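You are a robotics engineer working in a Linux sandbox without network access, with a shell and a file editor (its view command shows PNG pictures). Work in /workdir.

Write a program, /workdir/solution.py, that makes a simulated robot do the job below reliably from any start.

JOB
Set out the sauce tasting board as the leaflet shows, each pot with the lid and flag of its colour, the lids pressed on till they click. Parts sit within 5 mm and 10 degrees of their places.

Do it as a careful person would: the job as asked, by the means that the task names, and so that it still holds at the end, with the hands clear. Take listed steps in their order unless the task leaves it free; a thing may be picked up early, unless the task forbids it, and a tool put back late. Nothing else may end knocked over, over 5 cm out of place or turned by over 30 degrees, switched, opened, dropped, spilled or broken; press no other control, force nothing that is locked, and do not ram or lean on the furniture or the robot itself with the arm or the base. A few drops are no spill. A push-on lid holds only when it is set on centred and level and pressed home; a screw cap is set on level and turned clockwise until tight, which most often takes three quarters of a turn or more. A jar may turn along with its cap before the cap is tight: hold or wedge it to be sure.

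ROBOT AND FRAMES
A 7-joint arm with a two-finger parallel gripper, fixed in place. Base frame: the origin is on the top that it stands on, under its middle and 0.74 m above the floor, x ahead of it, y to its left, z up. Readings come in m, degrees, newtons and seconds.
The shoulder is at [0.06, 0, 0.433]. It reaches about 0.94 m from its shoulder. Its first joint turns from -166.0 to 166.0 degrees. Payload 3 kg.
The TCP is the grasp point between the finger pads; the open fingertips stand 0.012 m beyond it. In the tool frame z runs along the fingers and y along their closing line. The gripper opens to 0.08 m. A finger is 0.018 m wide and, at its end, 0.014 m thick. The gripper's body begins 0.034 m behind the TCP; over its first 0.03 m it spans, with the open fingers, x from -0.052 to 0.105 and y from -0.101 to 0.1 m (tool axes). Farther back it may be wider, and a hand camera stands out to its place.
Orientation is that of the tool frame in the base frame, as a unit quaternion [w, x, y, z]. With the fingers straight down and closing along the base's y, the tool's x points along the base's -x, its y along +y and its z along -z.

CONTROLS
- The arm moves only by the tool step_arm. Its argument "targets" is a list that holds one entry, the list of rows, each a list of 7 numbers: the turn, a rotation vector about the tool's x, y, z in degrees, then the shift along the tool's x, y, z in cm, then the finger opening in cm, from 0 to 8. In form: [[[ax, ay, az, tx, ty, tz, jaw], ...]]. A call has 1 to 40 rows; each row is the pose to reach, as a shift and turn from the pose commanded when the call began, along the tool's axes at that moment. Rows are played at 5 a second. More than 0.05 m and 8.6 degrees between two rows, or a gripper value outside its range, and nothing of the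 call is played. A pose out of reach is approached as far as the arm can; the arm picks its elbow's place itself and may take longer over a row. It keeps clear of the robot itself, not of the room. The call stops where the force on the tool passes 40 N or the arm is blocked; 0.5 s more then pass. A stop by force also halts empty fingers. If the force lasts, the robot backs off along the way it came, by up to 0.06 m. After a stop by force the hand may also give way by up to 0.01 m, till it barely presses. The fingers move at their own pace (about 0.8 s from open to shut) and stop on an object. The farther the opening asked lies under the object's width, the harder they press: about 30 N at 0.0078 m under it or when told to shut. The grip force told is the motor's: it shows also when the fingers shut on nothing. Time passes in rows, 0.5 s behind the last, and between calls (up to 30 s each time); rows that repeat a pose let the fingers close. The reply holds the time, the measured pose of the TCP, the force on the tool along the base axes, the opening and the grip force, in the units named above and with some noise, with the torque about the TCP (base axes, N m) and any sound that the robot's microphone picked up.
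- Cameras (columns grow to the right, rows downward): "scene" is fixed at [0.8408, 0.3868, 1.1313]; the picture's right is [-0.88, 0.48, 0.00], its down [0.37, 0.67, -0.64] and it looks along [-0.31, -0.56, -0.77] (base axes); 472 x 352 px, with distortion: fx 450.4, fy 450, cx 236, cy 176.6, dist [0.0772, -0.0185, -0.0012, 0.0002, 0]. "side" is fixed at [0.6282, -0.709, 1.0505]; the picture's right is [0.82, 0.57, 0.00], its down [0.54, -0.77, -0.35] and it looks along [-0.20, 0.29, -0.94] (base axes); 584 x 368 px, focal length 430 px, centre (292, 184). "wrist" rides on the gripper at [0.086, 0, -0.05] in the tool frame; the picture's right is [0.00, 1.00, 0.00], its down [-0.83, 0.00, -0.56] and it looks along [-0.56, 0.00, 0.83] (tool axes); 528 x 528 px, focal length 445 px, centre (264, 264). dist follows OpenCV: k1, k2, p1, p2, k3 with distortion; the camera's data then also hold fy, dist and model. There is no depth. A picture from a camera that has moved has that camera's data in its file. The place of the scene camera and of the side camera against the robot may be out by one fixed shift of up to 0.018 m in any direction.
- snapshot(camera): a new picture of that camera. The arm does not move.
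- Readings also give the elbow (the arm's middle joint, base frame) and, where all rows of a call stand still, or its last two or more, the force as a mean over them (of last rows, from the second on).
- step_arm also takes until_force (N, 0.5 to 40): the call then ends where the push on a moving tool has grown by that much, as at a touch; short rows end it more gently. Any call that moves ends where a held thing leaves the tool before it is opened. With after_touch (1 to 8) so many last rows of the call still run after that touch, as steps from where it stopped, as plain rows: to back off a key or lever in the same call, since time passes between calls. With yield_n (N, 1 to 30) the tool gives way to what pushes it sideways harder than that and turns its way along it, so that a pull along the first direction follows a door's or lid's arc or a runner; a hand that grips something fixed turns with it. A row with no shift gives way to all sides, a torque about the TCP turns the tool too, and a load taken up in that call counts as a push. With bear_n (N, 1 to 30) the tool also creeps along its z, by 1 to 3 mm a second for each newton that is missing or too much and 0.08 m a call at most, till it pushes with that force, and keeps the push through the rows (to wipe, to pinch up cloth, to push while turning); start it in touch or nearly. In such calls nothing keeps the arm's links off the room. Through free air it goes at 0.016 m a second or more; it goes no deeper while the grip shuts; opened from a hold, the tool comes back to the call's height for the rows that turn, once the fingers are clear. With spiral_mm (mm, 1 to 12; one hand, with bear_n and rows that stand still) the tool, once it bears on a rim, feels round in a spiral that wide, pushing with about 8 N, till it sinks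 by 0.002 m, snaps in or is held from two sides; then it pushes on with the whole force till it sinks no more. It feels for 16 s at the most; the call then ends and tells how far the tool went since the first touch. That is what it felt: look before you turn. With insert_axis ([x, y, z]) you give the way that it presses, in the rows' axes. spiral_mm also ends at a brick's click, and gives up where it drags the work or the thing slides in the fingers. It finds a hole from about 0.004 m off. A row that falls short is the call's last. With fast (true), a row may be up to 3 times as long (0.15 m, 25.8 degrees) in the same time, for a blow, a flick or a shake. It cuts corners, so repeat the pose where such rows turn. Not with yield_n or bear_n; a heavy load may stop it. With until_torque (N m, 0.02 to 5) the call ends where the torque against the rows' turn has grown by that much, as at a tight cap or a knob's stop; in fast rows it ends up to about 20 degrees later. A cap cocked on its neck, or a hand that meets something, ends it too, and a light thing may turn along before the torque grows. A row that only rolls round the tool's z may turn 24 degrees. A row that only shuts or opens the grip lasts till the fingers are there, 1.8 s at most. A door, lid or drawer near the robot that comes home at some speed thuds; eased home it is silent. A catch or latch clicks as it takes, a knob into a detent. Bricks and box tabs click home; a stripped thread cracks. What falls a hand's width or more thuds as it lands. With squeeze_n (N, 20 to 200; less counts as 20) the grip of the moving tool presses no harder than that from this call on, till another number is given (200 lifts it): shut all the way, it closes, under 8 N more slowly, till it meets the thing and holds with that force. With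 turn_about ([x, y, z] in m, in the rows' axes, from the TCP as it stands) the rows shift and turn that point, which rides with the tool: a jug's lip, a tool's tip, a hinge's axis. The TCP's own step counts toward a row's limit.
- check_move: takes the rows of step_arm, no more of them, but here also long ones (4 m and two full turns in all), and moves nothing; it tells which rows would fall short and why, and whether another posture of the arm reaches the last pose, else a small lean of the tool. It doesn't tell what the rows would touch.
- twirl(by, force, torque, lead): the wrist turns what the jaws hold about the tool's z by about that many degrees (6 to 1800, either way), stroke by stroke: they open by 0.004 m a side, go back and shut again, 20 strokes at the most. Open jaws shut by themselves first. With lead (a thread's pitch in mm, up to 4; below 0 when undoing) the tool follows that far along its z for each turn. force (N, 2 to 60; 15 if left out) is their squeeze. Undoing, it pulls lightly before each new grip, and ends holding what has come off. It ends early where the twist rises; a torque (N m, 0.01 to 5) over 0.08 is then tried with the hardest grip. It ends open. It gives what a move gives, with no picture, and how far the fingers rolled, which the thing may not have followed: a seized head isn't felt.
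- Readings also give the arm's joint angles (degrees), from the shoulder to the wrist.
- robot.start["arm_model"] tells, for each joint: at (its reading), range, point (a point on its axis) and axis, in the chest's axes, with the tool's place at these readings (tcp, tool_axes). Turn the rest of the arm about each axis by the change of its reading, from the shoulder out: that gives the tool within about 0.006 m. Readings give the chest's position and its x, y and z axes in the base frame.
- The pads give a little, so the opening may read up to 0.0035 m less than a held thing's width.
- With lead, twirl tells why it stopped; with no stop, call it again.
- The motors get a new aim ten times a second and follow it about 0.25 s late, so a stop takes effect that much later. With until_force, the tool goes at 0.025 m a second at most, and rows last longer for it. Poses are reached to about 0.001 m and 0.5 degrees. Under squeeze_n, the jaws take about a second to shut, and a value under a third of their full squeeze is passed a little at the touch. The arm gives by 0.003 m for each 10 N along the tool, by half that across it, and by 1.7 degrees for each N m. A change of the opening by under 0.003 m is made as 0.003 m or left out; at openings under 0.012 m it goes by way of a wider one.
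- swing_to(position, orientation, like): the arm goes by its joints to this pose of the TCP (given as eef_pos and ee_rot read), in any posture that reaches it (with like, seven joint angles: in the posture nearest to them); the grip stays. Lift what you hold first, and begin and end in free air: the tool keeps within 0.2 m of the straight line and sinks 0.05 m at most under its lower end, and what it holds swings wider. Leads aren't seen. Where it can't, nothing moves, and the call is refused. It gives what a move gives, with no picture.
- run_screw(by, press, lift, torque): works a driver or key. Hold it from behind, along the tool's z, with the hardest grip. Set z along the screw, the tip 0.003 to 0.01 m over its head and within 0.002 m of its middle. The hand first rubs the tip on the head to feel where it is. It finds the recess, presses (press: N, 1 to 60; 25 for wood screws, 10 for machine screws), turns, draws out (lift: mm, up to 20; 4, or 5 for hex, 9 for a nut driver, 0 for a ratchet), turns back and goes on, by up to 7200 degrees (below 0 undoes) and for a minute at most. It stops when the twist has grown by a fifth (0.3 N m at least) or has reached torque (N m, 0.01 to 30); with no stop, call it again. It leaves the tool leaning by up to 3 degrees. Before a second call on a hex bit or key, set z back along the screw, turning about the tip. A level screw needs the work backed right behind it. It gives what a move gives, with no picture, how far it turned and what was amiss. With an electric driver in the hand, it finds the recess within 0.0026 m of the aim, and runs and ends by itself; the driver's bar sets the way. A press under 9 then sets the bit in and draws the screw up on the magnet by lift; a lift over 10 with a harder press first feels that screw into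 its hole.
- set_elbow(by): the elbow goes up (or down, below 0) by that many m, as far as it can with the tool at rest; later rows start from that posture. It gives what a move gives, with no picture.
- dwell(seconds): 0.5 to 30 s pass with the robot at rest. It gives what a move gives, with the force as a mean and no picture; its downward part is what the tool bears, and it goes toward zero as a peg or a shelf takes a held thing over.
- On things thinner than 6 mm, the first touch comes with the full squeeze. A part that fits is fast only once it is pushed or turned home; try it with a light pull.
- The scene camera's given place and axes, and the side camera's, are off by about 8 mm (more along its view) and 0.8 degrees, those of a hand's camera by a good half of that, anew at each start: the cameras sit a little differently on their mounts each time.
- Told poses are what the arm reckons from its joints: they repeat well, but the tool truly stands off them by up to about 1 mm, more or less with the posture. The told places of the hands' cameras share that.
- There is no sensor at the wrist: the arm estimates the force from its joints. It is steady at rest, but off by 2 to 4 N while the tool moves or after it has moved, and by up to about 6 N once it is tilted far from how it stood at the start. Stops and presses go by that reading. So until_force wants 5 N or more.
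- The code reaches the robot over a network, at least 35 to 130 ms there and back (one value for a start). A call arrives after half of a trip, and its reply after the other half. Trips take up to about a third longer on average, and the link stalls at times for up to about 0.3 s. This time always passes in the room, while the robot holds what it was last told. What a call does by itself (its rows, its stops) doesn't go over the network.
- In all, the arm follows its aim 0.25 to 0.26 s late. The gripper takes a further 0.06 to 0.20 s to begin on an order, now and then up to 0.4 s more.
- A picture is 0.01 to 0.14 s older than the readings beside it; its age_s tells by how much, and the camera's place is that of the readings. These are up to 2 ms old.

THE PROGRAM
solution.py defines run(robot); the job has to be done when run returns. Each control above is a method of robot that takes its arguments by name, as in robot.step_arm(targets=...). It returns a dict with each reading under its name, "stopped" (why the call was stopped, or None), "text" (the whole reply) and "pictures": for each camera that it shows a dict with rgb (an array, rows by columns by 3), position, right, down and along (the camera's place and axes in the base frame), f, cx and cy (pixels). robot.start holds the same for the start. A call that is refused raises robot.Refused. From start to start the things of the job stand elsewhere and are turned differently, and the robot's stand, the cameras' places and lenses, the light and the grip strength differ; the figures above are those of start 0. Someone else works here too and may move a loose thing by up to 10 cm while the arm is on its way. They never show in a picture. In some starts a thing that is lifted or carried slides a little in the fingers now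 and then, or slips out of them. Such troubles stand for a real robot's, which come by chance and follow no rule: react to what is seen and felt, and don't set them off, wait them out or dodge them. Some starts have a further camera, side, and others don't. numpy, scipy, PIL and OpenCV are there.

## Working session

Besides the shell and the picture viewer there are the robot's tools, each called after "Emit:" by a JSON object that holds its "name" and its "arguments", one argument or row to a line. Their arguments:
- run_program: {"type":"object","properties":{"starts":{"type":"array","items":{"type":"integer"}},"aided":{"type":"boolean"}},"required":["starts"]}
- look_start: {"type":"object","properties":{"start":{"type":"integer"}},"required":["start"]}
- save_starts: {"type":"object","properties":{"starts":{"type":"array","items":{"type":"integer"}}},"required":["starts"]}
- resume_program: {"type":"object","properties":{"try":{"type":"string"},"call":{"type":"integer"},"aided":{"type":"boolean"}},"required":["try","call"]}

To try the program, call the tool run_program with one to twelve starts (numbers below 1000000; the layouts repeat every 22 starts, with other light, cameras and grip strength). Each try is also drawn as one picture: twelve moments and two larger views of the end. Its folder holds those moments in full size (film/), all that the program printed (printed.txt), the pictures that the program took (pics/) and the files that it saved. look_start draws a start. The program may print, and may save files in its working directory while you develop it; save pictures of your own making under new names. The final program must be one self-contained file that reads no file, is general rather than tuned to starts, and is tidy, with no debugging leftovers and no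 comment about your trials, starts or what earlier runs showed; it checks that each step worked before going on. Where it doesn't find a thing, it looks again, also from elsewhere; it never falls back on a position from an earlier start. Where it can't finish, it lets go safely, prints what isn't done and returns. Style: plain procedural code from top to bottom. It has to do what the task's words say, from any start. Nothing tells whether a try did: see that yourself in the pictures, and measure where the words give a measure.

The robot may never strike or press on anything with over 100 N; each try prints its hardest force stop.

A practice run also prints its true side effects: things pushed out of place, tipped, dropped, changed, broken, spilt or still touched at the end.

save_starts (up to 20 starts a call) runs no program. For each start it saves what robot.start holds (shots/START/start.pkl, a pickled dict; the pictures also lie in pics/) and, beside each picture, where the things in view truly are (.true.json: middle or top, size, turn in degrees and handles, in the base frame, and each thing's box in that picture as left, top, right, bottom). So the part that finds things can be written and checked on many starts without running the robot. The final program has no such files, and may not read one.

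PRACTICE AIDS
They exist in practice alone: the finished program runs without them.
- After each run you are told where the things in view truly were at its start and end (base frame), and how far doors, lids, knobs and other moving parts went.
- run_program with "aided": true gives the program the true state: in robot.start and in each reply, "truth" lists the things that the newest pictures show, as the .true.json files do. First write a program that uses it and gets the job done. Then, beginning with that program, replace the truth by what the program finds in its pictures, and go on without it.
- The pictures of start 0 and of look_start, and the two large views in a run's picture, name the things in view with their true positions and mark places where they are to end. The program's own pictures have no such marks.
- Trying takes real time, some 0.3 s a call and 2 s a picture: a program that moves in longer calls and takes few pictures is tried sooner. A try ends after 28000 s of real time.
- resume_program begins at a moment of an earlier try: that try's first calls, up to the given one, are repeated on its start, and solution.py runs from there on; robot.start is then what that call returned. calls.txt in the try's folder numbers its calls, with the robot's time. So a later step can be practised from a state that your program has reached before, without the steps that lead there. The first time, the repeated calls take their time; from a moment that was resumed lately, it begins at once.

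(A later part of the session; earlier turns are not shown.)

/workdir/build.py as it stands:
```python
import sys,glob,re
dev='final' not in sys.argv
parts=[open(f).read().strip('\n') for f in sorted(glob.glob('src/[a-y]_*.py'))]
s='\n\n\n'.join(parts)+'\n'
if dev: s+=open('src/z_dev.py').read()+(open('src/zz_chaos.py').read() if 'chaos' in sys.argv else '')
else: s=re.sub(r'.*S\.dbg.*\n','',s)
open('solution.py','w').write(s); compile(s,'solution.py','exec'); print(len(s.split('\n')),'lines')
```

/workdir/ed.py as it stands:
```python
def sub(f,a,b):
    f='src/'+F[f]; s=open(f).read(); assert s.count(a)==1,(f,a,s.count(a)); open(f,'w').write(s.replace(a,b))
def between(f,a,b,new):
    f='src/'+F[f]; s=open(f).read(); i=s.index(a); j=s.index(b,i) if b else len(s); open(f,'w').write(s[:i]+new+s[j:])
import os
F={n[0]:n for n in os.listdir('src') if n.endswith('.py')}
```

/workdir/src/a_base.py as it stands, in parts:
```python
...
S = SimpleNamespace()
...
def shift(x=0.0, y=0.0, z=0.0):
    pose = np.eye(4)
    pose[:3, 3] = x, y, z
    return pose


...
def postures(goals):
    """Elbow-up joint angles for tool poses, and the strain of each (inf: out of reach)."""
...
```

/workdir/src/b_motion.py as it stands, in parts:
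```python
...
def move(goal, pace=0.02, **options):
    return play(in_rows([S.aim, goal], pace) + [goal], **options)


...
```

```bash
cd /workdir && cat src/d_parts.py
```

```text
# ---------------------------------------------------------------- finding the parts

LEAST_FIT = {"pot": 0.48, "lid": 0.75, "cup": 0.58, "flag": 0.58, "handle": 0.55}


def rim_lines(radius, z, outward, upward):
    lines = loop_lines(ring(radius, z), 0.0025)
    return np.c_[lines, outward * lines[:, :2] / radius, np.full(len(lines), upward)]


# Rims and corners that show only from close by: rows of point, direction and the side that they are seen from.
DETAILS = {"pot": np.vstack([rim_lines(0.0255, 0.042, 0, 1), rim_lines(0.0243, 0.042, 0, 1)]),
           "lid": np.zeros((0, 9)),
           "cup": np.vstack([rim_lines(0.023, 0.06, 1, 0), rim_lines(0.021, 0.06, 1, 0)]),
           "flag": np.array([[x, side * y, z, 1, 0, 0, 0, side * out, up] for x in np.linspace(-0.001, 0.001, 6) for side in (1, -1)
                             for y, z, out, up in ((0.0044, 0.0009, 1, -0.25), (0.0044, 0.0009, 1, -0.3), (0.0178, 0.0562, 1, 0),
                                                   (0.0178, 0.0798, 1, 0), (0.0178, 0.0798, 0, 1))]),
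           "handle": np.vstack([rim_lines(0.007, 0.052 * end, 0, end) for end in (1, -1)]) @ np.kron(np.eye(3), BAR[:3, :3].T)
           + 0.064 * np.eye(9)[2]}

# The inner rim that shows on top of a lid that lies upside down.
HOLLOW = loop_lines(ring(0.0255, 0.011), 0.003)


def outline(view, kind, pose, spacing=0.003, floor=-1.0):
    """The part's visible outline and rims in its own frame, less what is sunk under the floor."""
    def around(body):
        hull = cv2.convexHull(project(view, apply(pose, body)).astype(np.float32), returnPoints=False)
        return loop_lines(body[hull[:, 0]], spacing)

    main, *others = map(around, BODIES[kind])
    pixels, normals = drawn(view, pose, main)
    others = [lines[(drawn(view, pose, lines)[0] @ normals.T - (pixels * normals).sum(1)).max(1) > 2] for lines in others]
    seen_from, details = apply(inv(pose), eye(view)), DETAILS[kind]
    if kind in ROUND:
        foot, top = RIMS[kind]
        others += [around(top)] if seen_from[2] > top[0, 2] else [around(foot)] if seen_from[2] < 0 else []
    if norm(seen_from) < 0.25:
        others.append(details[((seen_from - details[:, :3]) * details[:, 6:]).sum(1) > 0, :6])
    lines = np.vstack([main, *others])
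    heights = apply(pose, lines[:, :3])[:, 2]
    return lines[heights >= min(floor, np.median(heights))]


def part_model(kind, pose=None):
    """A model for settle. Given a pose, it leaves out what a well, slot or rack hides there."""
    floor = -1.0
    if pose is not None and tilt(pose) < 15:
        floor = max([-1.0] + [2 * body.half[2] - 1 for body in supports()[2:] if distance(pose[:3, 3], body) < -0.004])
    return lambda view, at: outline(view, kind, at, 0.0025, floor)


def showing(views, point):
    """The pictures that show the point, the nearest first."""
    views = [view for view in views if sample(view.mask, project(view, point + ring(0.015, 0, 6))).mean() > 0.45]
    return sorted(views, key=lambda view: norm(eye(view) - point))


def ball(reach, step):
    points = grid(-reach, reach, -reach, reach, -reach, reach, 1.001 * step)
    return points[norm(points, axis=1) < reach + step / 2]


def rough_poses(part, views, poses, slides, step, count):
    """The slid poses whose outlines fit edges and colour best and that are not sunk in the table."""
    centre = heart(part.kind, poses[0])
    match = np.array([-9.0 * (apply(pose, FILLING[part.kind])[:, 2].min() + slides[:, 2] < -0.005) for pose in poses])
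    for view in views:
        moves = (project(view, centre + slides) - project(view, centre)).astype(np.float32)[:, None]
        blur = max(1.0, round(0.4 * step * view.f / norm(centre - eye(view))))
        like = cv2.GaussianBlur(likeness(view, part.colour), (0, 0), 1.5 * blur)
        borders = [cv2.Sobel(like, cv2.CV_32F, *order, scale=-0.4 * blur) for order in ((1, 0), (0, 1))]
        cues = np.dstack([edge_map(view, blur), *borders]) * view.mask[..., None]
        for k, pose in enumerate(poses):
            pixels, normals = drawn(view, pose, outline(view, part.kind, pose, 0.007))
            seen = sample(cues, pixels.astype(np.float32) + moves).reshape(len(slides), -1)
            match[k] += seen @ np.c_[doubled(normals), normals].astype(np.float32).ravel() / len(pixels)
    best = []
    while len(best) < count and match.max() > -np.inf:
        k, at = np.unravel_index(match.argmax(), match.shape)
        best.append(shift(*slides[at]) @ poses[k])
        match[k, norm(slides - slides[at], axis=1) < 0.013] = -np.inf
    return best


def fitness(part, views, pose):
    """How far the fit at this pose exceeds the least that is believed: by edges, colour and resting on something."""
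    core = apply(pose, (UP * HEART[part.kind] + FILLING[part.kind][:3 * len(BODIES[part.kind][0])]) / 2)
    colour = np.mean([sample(likeness(view, part.colour), project(view, core)).mean() for view in views])
    coloured = min(1, colour / (0.55 if part.kind == "handle" else 0.12))
    table, mat, *others = gaps(apply(pose, FILLING[part.kind]), obstacles(but=part))
    resting = min(table, mat) > -0.006 and min(table, mat, *others) < 0.006
    twin = partner(part, part.kind)
    taken = twin and twin.pose is not None and norm(heart(twin.kind, twin.pose) - heart(part.kind, pose)) < 0.012
    return on_edges(part_model(part.kind, pose), views, pose) * coloured * resting * (not taken) - LEAST_FIT[part.kind]


def rolled(pose, angles):
    """A handle's pose turned about its bar."""
    return [pose @ BAR @ turn(z=angle) @ inv(BAR) for angle in angles]


def mask_all_before(part, centre, views):
    set_masks(views, lambda view, other: other is not part and (
        other is S.held or norm(heart(other.kind, other.pose) - eye(view)) < norm(centre - eye(view))))


def fit(part, views, poses, reach):
    """The fitness of the best pose near any of the given ones, and that pose."""
    centre = heart(part.kind, poses[0])
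    mask_all_before(part, centre, views)
    views, slack = showing(views, centre)[:6], [5, 5, 5, 15, 15, 0.1 if part.kind in ROUND else 15]
    if len(views) < 2:
        return -1, None

    def best_of(starts):
        settled = [settle(part_model(part.kind, pose), views, pose, pose @ shift(z=HEART[part.kind]), slack) for pose in starts]
        return max(((fitness(part, views, pose), pose) for pose in settled), key=first_item)

    rough = rough_poses(part, views[:4], poses, ball(reach, 0.006), 0.006, 24)
    best = best_of(rough_poses(part, views, rough, ball(0.006, 0.002), 0.002, 7) + poses[:1])
    if part.kind == "handle" and best[0] > -0.15:
        others = rough_poses(part, views, rolled(best[1], range(0, 360, 4)), ball(0.002, 0.002), 0.002, 5)
        best = max(best, best_of(others), key=first_item)
    return best


def attitudes(kind, leans=range(0, 181, 18)):
    """Ways that a part may stand or lie, at most 18 degrees apart."""
    return [turn(z=heading) @ turn(y=lean) @ turn(z=roll) for lean in leans
            for heading in np.linspace(0, 360, 1 + int(20 * np.sin(np.radians(lean)) ** 0.6), endpoint=False)
            for roll in ([0] if kind in ROUND else range(0, 180, 30))]


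def usual_attitudes(kind):
    """Upright, tipped by the mat's edge or on its side; flags and handles as a rack holds them."""
    leans = {"pot": (0, 20, 82), "lid": (0, 10, 20), "cup": (0, 18, 86)}
    return attitudes(kind, leans[kind]) if kind in ROUND else [stood_up(S.station)]


def colour_spots(views, colour):
    """Places beside the known parts where the pictures agree on a colour, the clearest first."""
    set_masks(views, lambda view, part: True)
    space = np.array([sheet_of(S.station @ shift(-0.32, -0.66), 125, 265, 0.005, z) for z in np.arange(0.002, 0.11, 0.006)])
    agreed = ndimage.gaussian_filter(agreement(views, colour, space) ** 2, 1.5)
    peaks = (agreed == ndimage.maximum_filter(agreed, 7)) & (agreed > 0.01)
    return space[peaks][np.argsort(-agreed[peaks])]


def believe(part, pose):
    """Notes a part's pose: upright if nearly so, and resting on what is just under it."""
    if part.kind == "lid" and tilt(pose) > 90:
        pose = pose @ shift(z=0.0105) @ DOWN
    if tilt(pose) < 4:
        pose = shift(*heart(part.kind, pose)) @ stood_up(pose) @ shift(z=-HEART[part.kind])
    if part.kind == "handle" and tilt(pose) > 60:
        legs, solids = FILLING["handle"][3 * len(BODIES["handle"][0]):], obstacles(but=part)
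        pose = min((other for other in rolled(pose, range(-15, 16)) if gaps(apply(other, legs), solids).min() > -0.0005),
                   key=tilt, default=pose)
    near = [gap for gap in gaps(apply(pose, FILLING[part.kind]), supports()) if abs(gap) < 0.004]
    part.pose = shift(z=-min(near, default=0)) @ pose
    part.hints = [heart(part.kind, part.pose)]


def swap_places(part):
    twin = partner(part, part.kind)
    part.place, twin.place = twin.place, part.place


def rack_spots(kind):
    """Points all along the rack that is made for this kind of part."""
    if kind in ROUND:
        return []
    x0, x1, y0, y1, _, _ = FLAG_RACK if kind == "flag" else HANDLE_RACK
    return [apply(S.station, [(x0 + x1) / 2, y, MAT_TOP + HEART[kind]]) for y in np.arange(y0 + 0.02, y1, 0.07)]


def find_by_colour(part, views, spots, turns):
    """Tries the part at the spots that nothing known accounts for, in its rack and at its place.

    Near misses are kept as hints.
    """
    known, fits, twin = obstacles()[len(supports()):], [], partner(part, part.kind)
    spots, racked = ([spot for spot in some if gaps(spot[None], known).min() > 0.004] for some in (spots, rack_spots(part.kind)))
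    for spot in spots[:7] + racked * (len(turns) == 1) + [heart(part.kind, S.board @ part.place)]:
        fits.append(fit(part, views, [shift(*spot) @ spin @ shift(z=-HEART[part.kind]) for spin in turns], 0.036))
        if fits[-1][0] > 0.1:
            break
    fits.sort(key=first_item, reverse=True)
    part.hints = [heart(part.kind, pose) for score, pose in fits[:3] if score > -0.3]
    if fits[0][0] > 0:
        believe(part, fits[0][1])
        if twin and apart(part.pose, S.board @ twin.place) < 0.01:
            swap_places(part)


def find_parts(views):
    """Brings what is known of the parts up to date with pictures from several sides."""
    for ways in (usual_attitudes, attitudes):
        spots = {}
        for part in sorted(S.parts, key=lambda part: "lid cup flag handle pot".index(part.kind)):
            set_masks(views)
            shown = part.pose is not None and len(showing(views, heart(part.kind, part.pose))) > 2
            if ways is usual_attitudes and shown and not covered(part):
                score, pose = fit(part, views, [part.pose], 0.006)
                if score > -0.1 * in_place(part):
                    believe(part, pose)
                elif pose is not None:
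                    part.pose = None
            if part.pose is None:
                if part.colour not in spots:
                    spots[part.colour] = colour_spots(views, part.colour)
                find_by_colour(part, views, spots[part.colour], ways(part.kind))


def covered(part):
    lids = [other.pose for other in S.parts if other.kind == "lid" and other.pose is not None]
    return part.kind == "pot" and any(norm(heart("lid", pose) - heart("pot", part.pose)) < 0.032 for pose in lids)


def confirm(part):
    """Takes one close picture and refines the part's pose. If it does not show there, the part counts as lost,
    unless pictures from several sides have already answered that doubt."""
    views, centre = [snap()], heart(part.kind, part.pose)
    mask_all_before(part, centre, views)
    leant, slides = [part.pose], grid(-0.007, 0.007, -0.007, 0.007, 0, 0, 0.001)
    if part.kind == "handle" and tilt(part.pose) < 15 or part.kind == "flag" and in_place(part):
        leans = grid(-7, 7, 0, 0, 0, 0, 1) if part.kind == "handle" else grid(-4, 4, -4, 4, 0, 0, 1)
        leant, slides = [part.pose @ turn(*lean) for lean in leans], slides[norm(slides, axis=1) < 0.0015]
    poses = [part.pose] + rough_poses(part, views, leant, slides, 0.001, 1)
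    slack = [1.5, 1.5, 0.3, 0.5, 0.5, 0.1 if part.kind in ROUND and tilt(part.pose) < 45 else 2]
    poses = [settle(part_model(part.kind, pose), views, pose, shift(*centre), slack) for pose in poses]
    score, pose = max(((on_edges(part_model(part.kind, pose), views, pose), pose) for pose in poses), key=first_item)
    S.dbg = score - LEAST_FIT[part.kind]
    if score > LEAST_FIT[part.kind] - 0.045:
        believe(part, pose)
        part.upside_down = part.kind == "lid" and on_edges(lambda view, at: HOLLOW, views, pose) > 0.33
    elif part.doubted is None or norm(part.doubted - centre) > 0.004:
        part.pose, part.doubted = None, centre
    return part.pose is not None


def see_held(view):
    """Fits how the held part sits in the fingers, in which it may have slid, swung or rolled. False if nothing fits."""
    part, tool = S.held, view.tool
    pose, model = tool @ inv(S.grip), part_model(part.kind)
    ray = unit(heart(part.kind, pose) - eye(view))
    pivot = tool @ turn(y=np.degrees(np.arctan2(S.grip[2, 0], S.grip[2, 2])))
    by_leg = abs(S.grip[0, 1]) > 0.7 and part.kind == "handle"
    rolls_about = UP if by_leg else np.array([part.kind in ("handle", "lid"), 0, 0])
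    slides = apply(np.c_[np.cross(ray, tool[:3, 1]), tool[:3, 1], np.zeros((3, 2))], grid(-0.012, 0.012, -0.001, 0.001, 0, 0, 0.001))
    slack, fits = [1.5, 0.7, 1.5, *3 * rolls_about + [0.7, 1.5, 0.3]], []
    mask_all_before(part, pose[:3, 3], [view])

    def try_from(start):
        fitted = settle(model, [view], start, pivot, slack)
        change, match = inv(tool) @ fitted @ S.grip, on_edges(model, [view], fitted)
        fits.append((match - 4 * norm(change[:3, 3]) - min(0.15, 0.008 * norm(rotvec(change))), match, fitted))

    try_from(pose)
    for swings in ([0], range(-24, 25, 3)):
        moved = [shift(*ray * depth) @ pivot @ turn(y=swing) @ turn(*rolls_about * roll) @ inv(pivot) @ pose
                 for depth in np.arange(-0.009, 0.01, 0.0015) for swing in swings
                 for roll in (range(-12, 13, 2) if rolls_about.any() and abs(swing) < 7 else [0])]
        for start in rough_poses(part, [view], moved, slides, 0.001, 2):
            try_from(start)
    merit, match, fitted = max(fits, key=first_item)
    S.dbg = match, [round(float(a[0]), 2) for a in fits]
    if merit > 0.3:
        S.grip = inv(fitted) @ tool
        if part.kind == "flag" and abs(S.grip[0, 1]) > 0.7 and tilt(pose) < 20:
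            correct_height(pose[2, 3] - fitted[2, 3])
    return match > LEAST_FIT[part.kind] - 0.2


def correct_height(rise):
    """Moves the held part's believed foot up along the line of sight, the one way that a picture hardly tells."""
    pose = S.tool @ inv(S.grip)
    sight = unit((S.tool @ S.lens)[:3, 3] - pose[:3, 3])
    S.grip = inv(shift(*(sight / sight[2] if sight[2] > 0.5 else UP) * rise) @ pose) @ S.tool


def in_place(part):
    if part.pose is None:
        return False
    off = inv(S.board @ part.place) @ part.pose
    twist = 0 if part.kind in ROUND else np.degrees(np.arcsin(min(1, abs(off[1, 0]))))
    middle = UP * FILLING[part.kind][:, 2].max() / 2
    return norm((apply(off, middle) - middle) * [1, 1, 0.75]) < 0.0045 and max(tilt(off), twist) < 9


def survey_views():
    """Pictures of the whole mat and the table around it, from three sides."""
    views, heading = [], rotvec(S.station)[2]
    for side, slant, stops in ((-100, 25, (-0.3, 0, 0.28)), (0, 12, (0.28, 0, -0.3)), (100, 25, (-0.3, 0, 0.28))):
        for y in stops:
            views += look_at(apply(S.station, [0.05, y, 0.02]), heading + side, slant + 8 * (y == 0), 0.48 if y else 0.42)
    return views


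def views_around(point):
    heading = bearing_of(point)
    return [view for side, slant in ((-100, 25), (0, 15), (100, 25)) for view in look_at(point, heading + side, slant, 0.36)]
```

```bash
cd /workdir && cat src/f_plan.py
```

```text
# ---------------------------------------------------------------- choosing a grip

def grip_sites(kind, fine):
    """Where the fingers can close on a part, and how far the hand may lean there.

    back: the grasp point stays that far short. thin: the part's axis along which the fingertips have only that much room.
    """
    def site(pivot, width, leans, cost=0.0, back=0.0, thin=None):
        return SimpleNamespace(pivot=pivot, width=width, leans=leans, cost=cost, back=back, thin=thin)

    further = []
    if kind == "pot":
        usual = [site(shift(z=0.034), 0.051, (0, 135)), site(shift(z=0.043), 0.051, (0, 60), 1)]
        further = [site(shift(z=z), 0.051, (0, 135), 2, 0.006) for z in (0.028, 0.038)]
    elif kind == "cup":
        usual = [site(shift(z=0.057), 0.046, (0, 70)), site(shift(z=0.047), 0.046, (0, 140), 1, 0.002)]
        further = [site(shift(z=z), 0.046, (0, 150), 2, 0.006) for z in (0.02, 0.032, 0.047)]
    elif kind == "lid":
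        usual = [site(shift(z=0.0073), 0.058, (0, 35), thin=(2, 0.0045))]
        further = [site(shift(z=0.0095), 0.058, (0, 45), 2, thin=(2, 0.0045))]
    elif kind == "flag":
        usual = [site(shift(z=0.069) @ turn(z=90), 0.004, (0, 70))]
        usual += [site(shift(z=0.06), 0.035, (30, 65), 3, thin=(0, 0.001))]
    else:
        legs = [shift(x, 0, 0.032) @ turn(z=90) for x in (-0.04, 0.04)]
        usual = [site(shift(z=0.064) @ turn(x=roll), 0.013, (0, 0)) for roll in range(-48, 49, 6)]
        usual += [site(shift(z=0.064) @ turn(x=roll), 0.013, (1, 25), 2.5, 0.002) for roll in range(-48, 49, 12)]
        usual += [site(leg, 0.008, (36, 70), 4, thin=(1, 0.004)) for leg in legs]
    return usual + further if fine else usual


def ways_to_grip(kind, fine):
    """The tool at each site, leant about its closing line and drawn back until the part clears the palm.

    blind: the cost of the camera seeing the held part too nearly along its axis to line it up.
    """
    ways = []
    for site in grip_sites(kind, fine):
        for lean in range(-144, 145, 6 if fine else 12):
            if not site.leans[0] <= abs(lean) <= site.leans[1]:
                continue
            pose, back = site.pivot @ DOWN @ turn(y=lean), site.back
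            if site.thin:
                axis, room = site.thin
                back = 0.012 + (0.009 * abs(pose[axis, 0]) - room) / abs(pose[axis, 2])
            needed = -0.03 - apply(inv(pose), FILLING[kind])[:, 2].min()
            pose = pose @ shift(z=-max(back, needed))
            blind = np.clip((35 if kind == "handle" else 26) - angle_between((pose @ LENS)[:3, 3], UP), 0, 10) * 0.8
            if needed < 0.0095:
                ways.append(SimpleNamespace(pose=pose, width=site.width, cost=site.cost, blind=blind, fine=fine,
                                            opening=site.width + (0.009 if fine and kind in ROUND else 0.013),
                                            flat=bool(site.thin) and kind != "lid"))
    return ways


# Stretches that a fallen part can be taken by: the middle, the axis that they run along, and their thicknesses in mm.
LIMBS = {"flag": [((0, 0, z), 2, (4, 10, 0)) for z in (0.012, 0.027, 0.042)] + [((0, 0, 0.068), 2, (4, 35, 0))]
         + [((0, y, 0.068), 1, (4, 0, 24)) for y in (-0.017, 0.017)],
         "handle": [((x, 0, 0.064), 0, (0, 13, 13)) for x in (-0.022, 0, 0.022)]
         + [((x, 0, z), 2, (8, 8, 0)) for x in (-0.04, 0.04) for z in (0.015, 0.04)]}


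def ways_from_above(part):
    """Rough grips across each limb of a fallen part, also askew, as the closing fingers turn it square."""
    ways = []
    for middle, axis, sizes in LIMBS[part.kind]:
        pivot = inv(part.pose) @ shift(*apply(part.pose, middle)) @ turn(z=bearing_of(part.pose[:3, axis]))
        width = np.abs(pivot[:3, 1]) @ sizes / 1000
        for side, skew, lean, back in product((0, 180), (0, -18, 18, -36, 36), (0, -12, 12, -24, 24), (0.008, 0.0115)):
            ways.append(SimpleNamespace(pose=pivot @ turn(z=side + skew) @ DOWN @ turn(y=lean) @ shift(z=-back - abs(lean) / 6000),
                                        width=width, opening=width * (1 + abs(skew) / 180) + 0.009 + abs(skew) / 3000,
                                        cost=4 + abs(skew) / 12, blind=np.inf, fine=True, flat=True))
    return ways


def crowding(tool, joints, way, solids):
    """The cost of nearness to things, for the hand there and on its way in and out; inf if it would touch."""
    lifted = shift(z=0.05) @ tool
    stops = [tool, tool @ shift(z=-0.03), tool @ shift(z=-0.06), shift(z=0.025) @ tool, lifted, raised(lifted, 0.17)]
    tips = gaps(swept(np.vstack(fingers(way.opening)), stops[:2]), solids)
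    if tips[:2].min() < -0.0015 * way.flat or tips.min() < -0.0015 * (way.fine or way.flat):
        return np.inf
    elbow, wrist = forward(joints[None])[1][0, [3, 5]]
    palm = min(gaps(swept(PALM, stops), solids).min(), gaps(np.linspace(wrist, elbow, 66), S.beside).min() - 0.05)
    if palm < 0.001:
        return np.inf
    return 4 * max(0, 1 - tips[2:].min() / 0.005) ** 2 + 5 * max(0, 1 - palm / 0.016) ** 2


def holds(part, pose, ways):
    """For each way that works with the part at this pose: its cost, the way, and the best spin about the part's axis."""
    angles = bearing_of(pose[2]) + np.arange(0, 360, 6 if ways[0].fine else 15) if part.kind in ROUND else (0, 180)
    spins, solids = np.array([turn(z=angle) for angle in angles]), obstacles(but=part)
    tools = np.array([pose @ spins @ way.pose for way in ways])
    leans = np.degrees(np.arccos(np.clip(-tools[..., 2, 2], -1, 1)))
    usable = (leans < 70) & (tools[..., 2, 0] > -0.6) & (np.abs(tools[..., 2, 1]) < 0.75)
    strains, joints = np.full(leans.shape, np.inf), np.zeros(leans.shape + (7,))
    if usable.any():
        joints[usable], strains[usable] = postures(tools[usable])
    extreme = (strains < np.inf) & (np.abs(joints[..., 3] - 115) > 35)
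    if extreme.any():
        for drawn_back in (tools[extreme] @ shift(z=-0.06), shift(z=0.04) @ tools[extreme]):
            strains[extreme] += postures(drawn_back)[1] / 4
    costs = 3 * strains + (leans / 40) ** 2 + (2 * tools[..., 2, 1]) ** 2 + ((joints[..., 6] + 45) / 300) ** 2
    costs += 2.5 * sum(norm((tools - failed) * [1, 1, 1, 20], axis=(2, 3)) < 0.5 for failed in S.failed)
    found = []
    for k, way in enumerate(ways):
        best = (np.inf, way, None)
        for i in np.argsort(costs[k]):
            if costs[k, i] < best[0]:
                cost = costs[k, i] + crowding(tools[k, i], joints[k, i], way, solids)
                best = min(best, (cost, way, spins[i]), key=first_item)
        found += [best] * (best[2] is not None)
    return found


def fallen(part):
    return part.kind in LIMBS and tilt(part.pose) > 15


def picks_for(part, fine):
    """The holds on the part where it is now; fine adds the less usual ones."""
    rough = holds(part, part.pose, ways_from_above(part)) if fine and fallen(part) else []
    return holds(part, part.pose, ways_to_grip(part.kind, fine)) + sorted(rough, key=lambda hold: hold[0] + hold[1].cost)[:12]


def in_the_way(part, pose):
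    """The other parts that take up the room of this one at that pose."""
    return [other for other in S.parts if other is not part and other.pose is not None and not in_place(other)
            and gaps(apply(pose, FILLING[part.kind]), part_solids(other.kind, other.pose)).min() < 0]


def plan_transfer(part, picks, stop=None):
    """The easiest of the picks with which the part can be put at the stop, else at its place; None if there is none."""
    final = stop is None
    target = S.board @ part.place if final else stop
    puts = holds(part, target, [way for _, way, _ in picks]) if picks and not in_the_way(part, target) else []
    return cheapest(SimpleNamespace(part=part, way=way, grip=spin @ way.pose, target=target @ last_spin @ inv(spin),
                                    cost=way.cost + (way.blind if final else 4) + cost + last_cost,
                                    put=insert if final else set_down)
                    for cost, way, spin in picks for last_cost, last_way, last_spin in puts if last_way is way)


def cheapest(plans):
    return min((plan for plan in plans if plan and plan.cost < np.inf), key=lambda plan: plan.cost, default=None)


def free_spots(part, keep_off=SHOULDER):
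    """Three roomy spots on the mat for the part that lie well within reach, if possible far from a point."""
    spots = apply(S.station, grid(MAT[0] + 0.04, MAT[1] - 0.05, MAT[2] + 0.04, MAT[3] - 0.04, MAT_TOP, MAT_TOP, 0.01))
    room = np.min([distance(spots + 0.004 * UP, body) for body in obstacles(but=part)[2:]], axis=0)
    awkward = (norm((spots - SHOULDER)[:, :2], axis=1) - 0.48) ** 2 + np.maximum(0, 0.18 - norm(spots - keep_off, axis=1))
    merit, best = np.where(room > 0.033, np.minimum(room, 0.085) - awkward, -np.inf), []
    while len(best) < 3 and merit.max() > -np.inf:
        best.append(spots[merit.argmax()])
        merit[norm(spots - best[-1], axis=1) < 0.09] = -np.inf
    return best


def resting_at(spot, kind, attitude):
    points = apply(attitude, FILLING[kind])
    return shift(*spot - [*(points.min(0) + points.max(0))[:2] / 2, points[:, 2].min()]) @ attitude


def plan_stopover(part, picks, spots):
    """A plan that stands the part on one of the spots, or else lays it there, so that it can be taken on from there."""
    upright, ways = [np.eye(4)] * (part.kind in ROUND), ways_to_grip(part.kind, False)
    lies = fallen(part) or part.kind in LYING and tilt(part.pose) > 40
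    lying = [turn(z=heading) @ LYING[part.kind] for heading in range(0, 360, 30) if lies]
    plans = []
    for attitudes in (upright, lying):
        for spot in spots:
            for attitude in attitudes:
                stop = carried = resting_at(spot, part.kind, attitude)
                if fallen(part):
                    heading = bearing_of(stop[:3, 2]) - bearing_of(part.pose[:3, 2])
                    carried = resting_at(spot + 0.005 * UP, part.kind, turn(z=heading) @ part.pose)
                clear = gaps(apply(stop, FILLING[part.kind]), obstacles(but=part)[2:]).min() > 0.004
                plan = clear and plan_transfer(part, picks, carried)
                later = holds(part, stop, ways) if plan else []
                standing = later and upright and attitudes is lying and plan_transfer(part, later, shift(*spot))
                onward = cheapest([plan_transfer(part, later), standing])
                if onward:
                    plan.cost += onward.cost
                    plans.append(plan)
            if plans and attitudes is lying:
                break
        if plans:
            break
    return cheapest(plans)


def tipping(way):
    """Tool poses that roll a held lid over its edge on the mat, so that it turns in the fingers and ends about the origin."""
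    held = shift(z=-0.0053) @ way.pose
    lean = np.degrees(np.arcsin(held[2, 0]))
    sense, tipped = (1, 55 - lean) if lean < 12 else (-1, 30 + lean)
    poses = []
    for angle in np.linspace(tipped, 168, 24):
        radius = np.interp(angle, [tipped, 120], [0.03, 0.028])
        middle = shift(-sense * (0.029 + radius * np.cos(np.radians(angle))), 0, max(radius * np.sin(np.radians(angle)), 0.013))
        poses.append(middle @ turn(y=sense * np.interp(angle, [110, 150], [tipped, abs(lean - 12)])) @ held)
    return poses if tipped > 65 else []


def plan_turning(lid, picks):
    """A plan that turns an upside-down lid over on a free spot."""
    plans = []
    for cost, way, spin in picks:
        steps = [SimpleNamespace(**{**vars(way), "pose": pose}) for pose in tipping(way)]
        for spot in free_spots(lid) * bool(steps):
            for last_cost, _, heading in holds(lid, shift(*spot), steps[:1]):
                target = shift(*spot) @ heading
                if gaps(swept(hand(way.opening), [target @ step.pose for step in steps]), obstacles(but=lid)[2:]).min() > 0.005:
                    plans.append(SimpleNamespace(part=lid, way=way, grip=spin @ way.pose, target=target,
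                                                 cost=way.cost + cost + last_cost + 4, put=turn_over))
    return cheapest(plans)


def plan_move(part, fine):
    """A plan that takes the part to its place, or a step nearer to it; None if there is none."""
    picks = picks_for(part, fine)
    direct = plan_turning(part, picks) if part.upside_down else plan_transfer(part, picks)
    if direct and (direct.cost < 8 or part.upside_down) or not picks:
        return direct
    return cheapest([direct, plan_stopover(part, picks, free_spots(part))])


def plan_swap(part):
    """For a fallen handle that can only be put into the other one's place: the first step of letting them change places."""
    twin = partner(part, part.kind)
    if not twin or twin.pose is None or not fallen(part):
        return None
    swap_places(part)
    present, twin.pose = twin.pose, None
    aside = plan_stopover(part, picks_for(part, True), free_spots(part))
    twin.pose = present
    if not aside:
        swap_places(part)
    return aside and (plan_move(twin, False) or aside)


def plan_clearing(part):
    """A plan that sets aside the nearest loose part that keeps the hand from this one or from its place."""
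    centre = heart(part.kind, part.pose)
    loose = [(norm(heart(other.kind, other.pose) - [centre, heart(part.kind, S.board @ part.place)], axis=1).min(), other)
             for other in S.parts if other is not part and other.pose is not None and not in_place(other)]
    for away, other in sorted(loose, key=first_item):
        plan = away < 0.14 and plan_stopover(other, picks_for(other, fallen(other)), free_spots(other, centre))
        if plan:
            return plan
    return None
```

```bash
cd /workdir && cat src/g_job.py src/z_dev.py src/zz_chaos.py
```

```text
# ---------------------------------------------------------------- picking and putting

SQUEEZE = {"pot": 20, "lid": 40, "cup": 20, "flag": 40, "handle": 60}
PUSH = {"pot": 10, "lid": 27, "cup": 10, "flag": 12, "handle": 14}
ASIDE = ((0, 0), (0, 0), (1, 0), (-1, 0), (0, 1), (0, -1), (2, 0), (-2, 0), (1, 1), (-1, -1), (1, -1), (-1, 1), (0, 2), (0, -2))


def let_go(opening):
    """Opens the fingers where they are and draws them back."""
    S.held, S.aim = None, S.tool
    set_jaw(opening)
    move(S.aim @ shift(z=-0.06), 0.015)


def reach_for(plan):
    """Brings the open hand before the part, in a posture from which the arm can carry it all the way."""
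    grasp, put, S.jaw = plan.part.pose @ plan.grip, plan.target @ plan.grip, plan.way.opening
    before = grasp @ shift(z=-0.06)
    if travel(before) and can_follow([grasp, *across(raised(grasp, 0.16), raised(put, 0.16)), put]):
        return True
    swing(before)
    return travel(before)


def pick(plan):
    """Takes the part up. False if it was not there or did not stay firmly in the fingers."""
    part = plan.part
    if not reach_for(plan) or not confirm(part) or plan.put is (insert if part.upside_down else turn_over):
        return False
    grasp = part.pose @ plan.grip
    if not feel([grasp @ shift(z=-0.04), shift(z=0.003 * plan.way.flat) @ grasp], 0.005, 9, 0.004):
        lose(part)
        let_go(plan.way.opening)
        return False
    if plan.way.flat:
        move(shift(z=-0.009) @ S.aim, 0.001, until_force=5)
    set_jaw(0, squeeze_n=20 if plan.put is turn_over else SQUEEZE[part.kind])
    if not plan.way.width / 2 < S.reply["width"] < plan.way.width + 0.007:
        lose(part)
        return False
    S.held, S.width = part, S.reply["width"]
    S.grip = plan.grip @ shift(*(inv(grasp) @ S.tool)[:3, 3] * [1, 0, 1])
    move(shift(z=0.04) @ S.aim, 0.01)
    if S.held and part.kind in ROUND and S.reply["width"] < S.width - 0.0015:
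        feel([grasp], 0.005, 6, 0.02)
        lose(part)
    return S.held is part


def follow_board(pose):
    """Notes the board's pose, if it was seen; what is set out on it goes along."""
    if pose is not None:
        for part in list(filter(in_place, S.parts)):
            part.pose = pose @ inv(S.board) @ part.pose
        S.board = pose
    return pose is not None


def find_board_again():
    before = S.board
    follow_board(spot_board(before[:3, 3], rotvec(before)[2] + np.arange(-60, 61))[1])
    return follow_board(see_board(views_around(S.board[:3, 3]), S.board)) or not follow_board(before)


def line_up():
    """Fits the held part and the board to a new picture, and tells for each whether it showed."""
    view = snap()
    return see_held(view), follow_board(see_board([view], S.board @ S.held.place))


def insert(plan):
    """Lines the held part up with its place by eye and lowers it in. True once it has sunk all the way.

    Where it lands on the rim it tries again: a lid or flag by feeling round, the others a little aside.
    """
    part, place = plan.part, inv(S.board) @ plan.target
    depth = POT_RIM - LID_SEAT if part.kind == "lid" else BOARD_TOP - WELL_FLOOR
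    hover = 0.007 if part.kind in ROUND else 0.02 if (plan.target @ plan.grip)[2, 0] > -0.4 else 0.03
    stride = {"pot": 0.002, "cup": 0.002, "handle": 0.0013}.get(part.kind, 0.0007)

    def over(height):
        return shift(z=depth + height) @ S.board @ place @ S.grip

    def sunk():
        return over(0)[2, 3] - S.tool[2, 3]

    if not travel(over(0.03)) or not (line_up()[1] or find_board_again() and S.held and travel(over(0.03))):
        return False
    S.clicked = False
    for attempt, steps in enumerate(ASIDE):
        if feel([over(hover)], 0.005, 8, 0.003) and S.held:
            if not all(line_up()) and attempt > 1:
                return False
            aside = shift(*unit(S.tool[:2, :2].T).T @ steps * stride)
            feel([aside @ over(0.005), aside @ over(-depth - 0.008)], 0.002, 6, depth + 0.011)
            S.dbg = _log('peck', round(sunk() * 1000, 1))
            if S.held and sunk() < 0.004 and attempt > 1 and part.kind in ("lid", "flag"):
                play([S.aim] * 3, bear_n=10, spiral_mm=3.5, insert_axis=(-S.aim[2, :3]).tolist())
                S.aim = S.tool
                S.dbg = _log('spiral', round(sunk() * 1000, 1))
            if sunk() > depth + 0.0065:
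                return False
            if S.held and sunk() > 0.004 and (part.kind == "lid" or sunk() < depth - 0.001):
                move(shift(z=sunk() - depth - 0.0005 * PUSH[part.kind]) @ S.aim, 0.002, until_force=PUSH[part.kind])
                S.dbg = _log('push', round(sunk() * 1000, 1))
        part.pressed = part.pressed or S.clicked
        if not S.held or S.clicked or sunk() > 0.8 * depth:
            return S.held is part
        if sunk() < -0.002 or part.kind == "flag" and abs(sunk()) > 0.0015:
            correct_height(sunk())
    return False


def press_lid(lid):
    """Presses with shut fingers on the middle of a lid that lies on its pot."""
    way = SimpleNamespace(pose=shift(z=0.028) @ DOWN, opening=0, fine=False, flat=False)
    for _, _, spin in holds(lid, lid.pose, [way]):
        S.jaw, S.clicked = 0, False
        if travel(lid.pose @ spin @ way.pose @ shift(z=-0.03)):
            feel([S.aim @ shift(z=0.055)], 0.003, PUSH["lid"] + 3, 0.025)
            lid.pressed = S.clicked
            let_go(0.015)
            confirm(lid)


def set_down(plan):
    """Lowers the held part until it touches. True if it is still held then."""
    if not travel(shift(z=0.03) @ plan.target @ S.grip):
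        return False
    if not plan.way.blind:
        see_held(snap())
    feel([shift(z=height) @ plan.target @ S.grip for height in (0.015, -0.035)], 0.003, 6, 0.04)
    return S.held is plan.part


def turn_over(plan):
    """Stands the held lid on its edge and rolls it over. True if it is still held then."""
    path = [plan.target @ pose for pose in tipping(plan.way)]
    if travel(shift(z=0.03) @ path[0]) and feel([shift(z=0.008) @ path[0], shift(z=-0.008) @ path[0]], 0.002, 6, 0.014):
        play(in_rows([S.aim] + path[1:], 0.003))
    return S.held is plan.part


def put_aside():
    """Stands the held part on a free spot of the mat and lets go of it."""
    part = S.held
    way = SimpleNamespace(pose=S.grip, opening=S.width + 0.013, cost=0, blind=0, fine=False, flat=False)
    plan = cheapest(plan_transfer(part, [(0, way, np.eye(4))], shift(*spot)) for spot in free_spots(part))
    move(shift(z=0.03) @ S.aim, 0.01)
    if S.held and not (plan and set_down(plan)) and S.held:
        feel([shift(z=-S.aim[2, 3]) @ S.aim], 0.005, 6, 0.07)
    lose(part)
    let_go(S.reply["width"] + 0.013)


def carry_out(plan):
    """Moves the part as planned and checks it. Grips that failed are noted, so that others are preferred next time."""
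    part, tools = plan.part, [plan.part.pose @ plan.grip, plan.target @ plan.grip]
    if pick(plan) and plan.put(plan):
        believe(part, S.board @ part.place if plan.put is insert else plan.target)
        let_go(plan.way.opening)
        if confirm(part) and plan.put is insert and not in_place(part):
            lose(part)
        if in_place(part) and not done(part):
            press_lid(part)
    elif S.held:
        S.failed += tools
        put_aside()
    else:
        S.failed += tools[:1]
        if S.jaw == 0:
            let_go(S.reply["width"] + 0.013)


# ---------------------------------------------------------------- the job

def find_station():
    """Finds the board, then from several sides the camera's true seat, the leaflet and the parts."""
    fixed = [picture for name, picture in S.robot.start["pictures"].items() if name != "wrist"]
    aims = [picture["position"] - picture["along"] * picture["position"][2] / picture["along"][2] for picture in fixed]
    for centre in aims + [apply(turn(z=bearing), [0.45, 0, 0]) for bearing in (-60, -20, 20, 60)]:
        match, pose = spot_board(centre, range(0, 360, 2))
        if match > 0.45:
            S.board = S.station = pose
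            views = survey_views()
            if calibrate(views):
                S.station = shift(z=-S.board[2, 3]) @ S.board
                S.grey = mat_grey(views)
                S.beside = [solid(S.station, *TRAY), solid(S.station, *TRAY_FOOD), leaflet_solid(views)]
                find_parts(views)
                return True
            S.lens = LENS
    return False


def look_over(views):
    if views:
        follow_board(see_board(views, S.board))
        find_parts(views)


def search(part):
    """Looks where the part may be, then over the whole table, then closely at what that hints at."""
    for everywhere in (False, True):
        if everywhere and part.pose is None:
            look_over(survey_views())
        for hint in part.hints:
            if part.pose is None:
                look_over(views_around(hint))


def done(part):
    return in_place(part) and (part.kind != "lid" or part.pressed)


def do_step(kind):
    """Sets out all parts of a kind, the easiest first. True if all of them are done."""
    parts = [part for part in S.parts if part.kind == kind]
    for _ in range(10 + len(parts)):
        for part in parts:
            search(part)
        todo = [part for part in parts if part.pose is not None and not done(part)
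                and (kind != "lid" or in_place(partner(part, "pot")))]
        plan = (cheapest(plan_move(part, False) for part in todo) or cheapest(plan_move(part, True) for part in todo)
                or next(filter(None, map(plan_swap, todo)), None) or cheapest(map(plan_clearing, todo)))
        if not plan:
            break
        carry_out(plan)
    return all(map(done, parts))


def set_out():
    """Takes the steps in their order, each only after the one before, then looks everything over and mends what is amiss."""
    for part in S.parts:
        search(part)
    for _ in range(3):
        all(map(do_step, ("pot", "lid", "flag", "cup", "handle")))
        look_over(survey_views())
        if all(map(done, S.parts)):
            return


def run(robot):
    S.robot, S.parts, S.held, S.jaw, S.clicked, S.failed = robot, kit(), None, 0.08, False, []
    S.lens, S.board, S.station, S.beside = LENS, np.eye(4), np.eye(4), []
    take_reading(robot.start)
    S.aim = S.tool
    try:
        move(raised(S.aim, 0.4), 0.04)
        if find_station():
            set_out()
        else:
            print("The board was not found.")
    except robot.Refused as refusal:
        print(f"A move was refused: {refusal}")
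        if S.held:
            put_aside()
    left = [f"{part.colour} {part.kind}" for part in S.parts if not done(part)]
    print("Not done: " + ", ".join(left) if left else "The board is set out.")


# ================= development logging (not part of the final program)
import pickle, copy, traceback, time
_L = SimpleNamespace(t=0, n=0, snaps=[], truth=[], f=None, depth=0)
_NAMES={'maple':'yellow','ginger':'orange','chilli':'red','herb':'green','celery':'green','carrot':'orange','board':'black'}
_MID={'pot':.021,'lid':.006,'cup':.0452,'flag':.04,'handle':.0355}
def _log(*a):
    _L.f.write(f'{_L.t:6.1f} #{_L.n} '+' '*_L.depth+' '.join(map(str,a))+'\n'); _L.f.flush()
def _v(x,k=1000,d=1): return '['+' '.join(f'{k*a:.{d}f}' for a in x)+']'
def _nm(p): return p.colour+'_'+p.kind+(('+' if p.place[1,3]>0 else '-') if p.kind=='handle' else '')
def _err(p,pose):
    if pose is None: return 'LOST'
    m=apply(pose,UP*_MID[p.kind]); s=f'at {_v(m,1000,0)} tilt {tilt(pose):.0f}'
    T=[t for t in _L.truth if t['name'].split()[-1]==p.kind and _NAMES.get(t['name'].split()[0],t['name'].split()[0])==p.colour and 'centre' in t]
    if not T: return s
    t=min(T,key=lambda t:norm(t['centre']-m)); return s+f" err {_v(m-t['centre'])} ttilt {t['tilt']}"
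class _R:
    def __init__(s,r): s.r=r; s.start=r.start; s.Refused=r.Refused
    def __getattr__(s,name):
        def call(**k):
            _L.n+=1
            try: r=getattr(s.r,name)(**k)
            except Exception as e: _log('!!REFUSED',name,e); raise
            _L.t=r.get('t',_L.t)
            if name=='snapshot':
                _L.truth=r.get('truth',[]); p=r['pictures']['wrist']
                _L.snaps.append(dict(n=_L.n,pic={a:b for a,b in p.items() if a!='rgb'},truth=_L.truth,state=copy.deepcopy({a:b for a,b in vars(S).items() if a!='robot'})))
            elif name=='check_move':
                if 'fall short' in r['text']: _log('check:',r['text'][:300].replace('\n','|'))
            else:
                extra=[l for l in r['text'].split('\n') if 'heard' in l or 'out of reach' in l]; o={a:b for a,b in k.items() if a not in('targets','position','orientation','like')}
                _log('.',name[:5],len(k['targets'][0]) if 'targets' in k else '',o or '',_v(r['eef_pos']),'F',_v(r['contact_force'],1,0),f"w{r['width']*1000:.1f}",'q',_v(r['joint angles'],1,0),('!' if not o else '')+'STOP '+r['stopped'][:150] if r['stopped'] else '',[e[:150] for e in extra] or '')
                if 'spiral_mm' in k: _log('   ',r['text'][:400].replace('\n','|'))
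            return r
        return call
def _wrap(name,before=None,after=None):
    f=globals()[name]
    def g(*a,**k):
        c=before(*a,**k) if before else None
        _L.depth+=1
        try: r=f(*a,**k)
        finally: _L.depth-=1
        if after: after(r,c,*a,**k)
        return r
    globals()[name]=g
def _d(a,b): d=inv(a)@b; return _v(d[:3,3])+_v(rotvec(d),1)
_wrap('spot_board',None,lambda r,c,*a:_log('spot_board',round(r[0],2)))
_wrap('calibrate',None,lambda r,c,*a:_log('calibrate',r,'lens',_d(LENS,S.lens),'board',_d(np.eye(4),S.board)))
_wrap('see_board',None,lambda r,c,v,pv:_log('see_board','!NONE' if r is None else _d(pv,r@inv(S.board)@pv)+' total '+_d(S.station,r)+f' {on_edges(board_model,v,r):.2f}'))
_wrap('see_held',lambda v,*a:S.grip,lambda r,c,v,*a:_log('see_held',_d(np.eye(4),inv(S.grip)@c),S.dbg[1],_err(S.held,v.tool@inv(S.grip))))
def _cb(p): _L.fs=-9; return p.pose
_wrap('confirm',_cb,lambda r,c,p:_log('confirm' if r else '!confirm',_nm(p),f'{S.dbg:.2f}',_err(p,p.pose),'moved '+_v(heart(p.kind,p.pose)-heart(p.kind,c)) if r else 'was '+_err(p,c),'inplace'*int(in_place(p)),'UPSIDE'*int(p.upside_down)))
_wrap('fit',None,lambda r,c,p,v,ps,re:r[1] is not None and _log('. fit',_nm(p),len(ps),f'{r[0]:.2f}',_err(p,r[1])))
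_wrap('find_parts',None,lambda r,c,v:_log('find_parts',len(v),'lost:',[_nm(p) for p in S.parts if p.pose is None]))
_wrap('carry_out',lambda p:_log('== PLAN',_nm(p.part),'final' if p.put is insert else 'PARK'+'FLIP'*(p.put is turn_over),f'cost {p.cost:.1f} lean {180-tilt(p.part.pose@p.grip):.0f},{180-tilt(p.target@p.grip):.0f}','FINE'*p.way.fine),None)
_wrap('insert',lambda p:len(_L.snaps),lambda r,c,p:_log('insert' if r else '!insert',_nm(p.part),'pecks',len(_L.snaps)-c-1,'click'*S.clicked))
for _n in ('lose','press_lid'): _wrap(_n,lambda p,n=_n:_log('!'+n,_nm(p)))
_wrap('swing',lambda g:_log('!swingheld x' if S.held else 'swing'))
_wrap('put_aside',lambda:_log('!put_aside x'))
_wrap('find_board_again',lambda:_log('!board_again x'))
_wrap('correct_height',lambda r:abs(r)>.001 and _log('correct_height',round(r*1000,1)))
_wrap('travel',None,lambda r,c,g:r or _log('!travel failed'))
_run=run
def run(robot):
    _L.f=open('log.txt','w'); t0=time.time()
    try: _run(_R(robot))
    except Exception: _log('!!EXC',traceback.format_exc()); print(traceback.format_exc()[-600:])
    finally:
        _log('END',[_nm(p) for p in S.parts if not done(p)],f'real {time.time()-t0:.0f}s pics {len(_L.snaps)}')
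        pickle.dump(dict(start={k:v for k,v in robot.start.items() if k!='pictures'},snaps=_L.snaps),open('snaps.pkl','wb'))

# dev only: lets go of parts in mid-carry so that the recovery can be practised
_C=SimpleNamespace(rng=None,left={'pot':1,'lid':1,'flag':3,'cup':1,'handle':2},rows=None,done=set())
_pick0=pick; _play0=play
def pick(plan):
    if _C.rng is None: _C.rng=np.random.default_rng(int(abs(S.robot.start['eef_pos'][0]*1e5+S.robot.start['eef_pos'][1]*1e7)))
    k=plan.part.kind; _C.rows=None
    if _C.left[k] and id(plan.part) not in _C.done and _C.rng.random()<{'pot':.2,'lid':.3,'flag':.6,'cup':.4,'handle':.7}[k]: _C.rows=int(_C.rng.choice([6,6,6,9,12,15,18,22]))
    return _pick0(plan)
def play(poses,**o):
    if S.held and _C.rows is not None and not o:
        if len(poses)<_C.rows: _C.rows-=len(poses)
        else:
            p=S.held; _play0(poses[:_C.rows]); _C.rows=None; _C.left[p.kind]-=1; _C.done.add(id(p))
            if S.held:
                _log('!chaos',_nm(p)); S.held=None; S.jaw=min(.08,S.width+.012); _play0([S.aim]*4); S.held=p; S.jaw=0; _play0([S.aim]*5)
            return False
    return _play0(poses,**o)
_do0=do_step
def do_step(kind): _do0(kind); return True
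def set_out():
    for part in S.parts: search(part)
    all(map(do_step, ("pot", "lid", "flag", "cup", "handle"))); look_over(survey_views())
```

```bash
cd /workdir && cp -r src src_020b && cat t51.py t49.py t13.py && cat > e1.py <<'EOF'
exec(open('ed.py').read())
sub('f','''def holds(part, pose, ways):
    """For each way that works with the part at this pose: its cost, the way, and the best spin about the part's axis."""''',
'''def holds(part, pose, ways, least_back=0.06):
    """For each way that works with the part at this pose: its cost, the way, and the best spin about the part's axis."""''')
sub('f','''        for drawn_back in (tools[extreme] @ shift(z=-0.06), shift(z=0.04) @ tools[extreme]):
            strains[extreme] += postures(drawn_back)[1] / 4
''','''        near, far, lifted = (postures(poses)[1] for poses in (
            tools[extreme] @ shift(z=-least_back), tools[extreme] @ shift(z=-0.06), shift(z=0.04) @ tools[extreme]))
        strains[extreme] += (np.minimum(far, near + 4) + lifted) / 4
''')
sub('f','''holds(part, target, [way for _, way, _ in picks]) if picks''','''holds(part, target, [way for _, way, _ in picks], 0.03) if picks''')
sub('g','''    move(S.aim @ shift(z=-0.06), 0.015)
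''','''    move(S.aim @ shift(z=-0.06 if postures([S.aim @ shift(z=-0.06)])[1][0] < np.inf else -0.03), 0.015)
''')
EOF
python3 e1.py && python3 build.py && (time timeout 550 python3 t51.py 020_57:green_flag 020_61:red_flag 020_51:black_handle+ 2>&1 | tail -20)
```

```text
exec(open('t14.py').read())
for a in sys.argv[1:]:
    run,nm,*n=a.split(':'); run=run.replace('_','_start'); n=max(e['n'] for e in shots(run) if e['n']<=int(n[0] if n else 9999)); v=shot(run,n); S.failed=[]; p=P(nm); believe(p,p.pose); p.upside_down=p.kind=='lid'; t0=time.time(); o=[]
    if p.kind=='flag': S.parts=[q for q in S.parts if q.kind not in('cup','handle')]
    for k in range(4):
        pl=plan_move(p,False) or plan_move(p,True) or plan_swap(p) or plan_clearing(p)
        if not pl: o.append('NONE picks %d'%len(picks_for(p,True))); break
        q=pl.part; o.append(f"{q.colour[0]+q.kind} {pl.put.__name__}{'FINE'*pl.way.fine} w{pl.way.width*1e3:.0f}/{pl.way.opening*1e3:.0f} c{pl.cost:.1f}({180-tilt(q.pose@pl.grip):.0f},{180-tilt(pl.target@pl.grip):.0f})")
        t=pl.target
        if fallen(q) and pl.put is set_down: t=resting_at(np.r_[apply(t,UP*.04)[:2],.01],q.kind,turn(z=bearing_of(t[:3,2])-bearing_of(LYING[q.kind][:3,2]))@LYING[q.kind])
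        believe(q,t)
        if pl.put is turn_over: q.upside_down=False
        if in_place(p): break
    print(a,' | '.join(o),f'{time.time()-t0:.0f}s')
exec(open('off.py').read())
fit0=fit; ims=[]
def fit(part,views,poses,reach):
    r=fit0(part,views,poses,reach)
    if r[0]>-.08 and part.kind==KIND:
        W=showing(views,heart(part.kind,r[1]))[:6]; pose=r[1]
        core=apply(pose,(UP*HEART[part.kind]+FILLING[part.kind][:3*len(BODIES[part.kind][0])])/2)
        T=[t for v in views for t in v.truth if kc(t['name'])==(part.kind,part.colour)]; m=apply(pose,UP*MID[part.kind]); t=min(T,key=lambda t:norm(t['centre']-m),default=dict(centre=m*0,tilt=0))
        if len(poses)>1 or norm(m-t['centre'])>.004:
            print('  ',part.colour,len(poses),f'{r[0]:.2f} tilt {tilt(pose):.0f}/{t["tilt"]} err',((m-t['centre'])*1e3).round(),'col',np.array([sample(likeness(v,part.colour),project(v,core)).mean() for v in W]))
            ims.append(draw(W[0],part.kind,pose,W=200))
    return r
for a in sys.argv[1:]:
    run,n,nm,cnt=a.split(':'); run=run.replace('_','_start'); N=[e['n'] for e in shots(run)]; k=max(i for i in range(len(N)) if N[i]<=int(n))
    V=[shot(run,x) for x in N[k-int(cnt)+1:k+1]]; p=P(nm); p.pose=None; KIND=p.kind; print(a); t0=time.time()
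    S.parts=[q for q in S.parts if q.pose is not None or q.kind==KIND or k<11]
    find_parts(V); print('  ->',[(q.pose is not None and (heart(q.kind,q.pose)*1e3).round()) for q in S.parts if (q.kind,q.colour)==(p.kind,p.colour)],f'{time.time()-t0:.0f}s')
save('a',mont(ims,6))
__name__='x'; exec(open('t10.py').read())
def dry():
    o=[]
    for kind in BODIES:
        for n in range(10):
            L=[p for p in S.parts if p.kind==kind and not in_place(p) and p.pose is not None]
            if not L: break
            pl=cheapest(plan_move(p,False) for p in L) or cheapest(plan_move(p,True) for p in L) or cheapest(plan_clearing(p) for p in L)
            if not pl: o.append(f'{[p.colour for p in L]}{kind} NONE'); break
            p=pl.part; a,b=p.pose@pl.grip,pl.target@pl.grip
            if pl.cost>3.5 or not (pl.put is insert): o.append(f"{p.colour[0]}{p.kind[0].upper()}{'' if (pl.put is insert) else '*PARK*'}{'FINE'*pl.way.fine} {pl.cost:.1f}({180-tilt(a):.0f},{180-tilt(b):.0f})")
            believe(p,pl.target)
    return ' '.join(o)
if sys.argv[0]=='t13.py':
  for s in map(int,sys.argv[1:]):
    D,V=restore(s); t0=time.time()
    print(s,dry(),f'{time.time()-t0:.0f}s')
1619 lines
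020_57:green_flag NONE picks 12 10s
020_61:red_flag NONE picks 12 8s
020_51:black_handle+ bhandle set_downFINE w8/17 c23.0(0,0) | bhandle insert w8/21 c14.8(51,36) 7s
real	0m26.264s
user	0m26.134s
sys	0m0.100s
```

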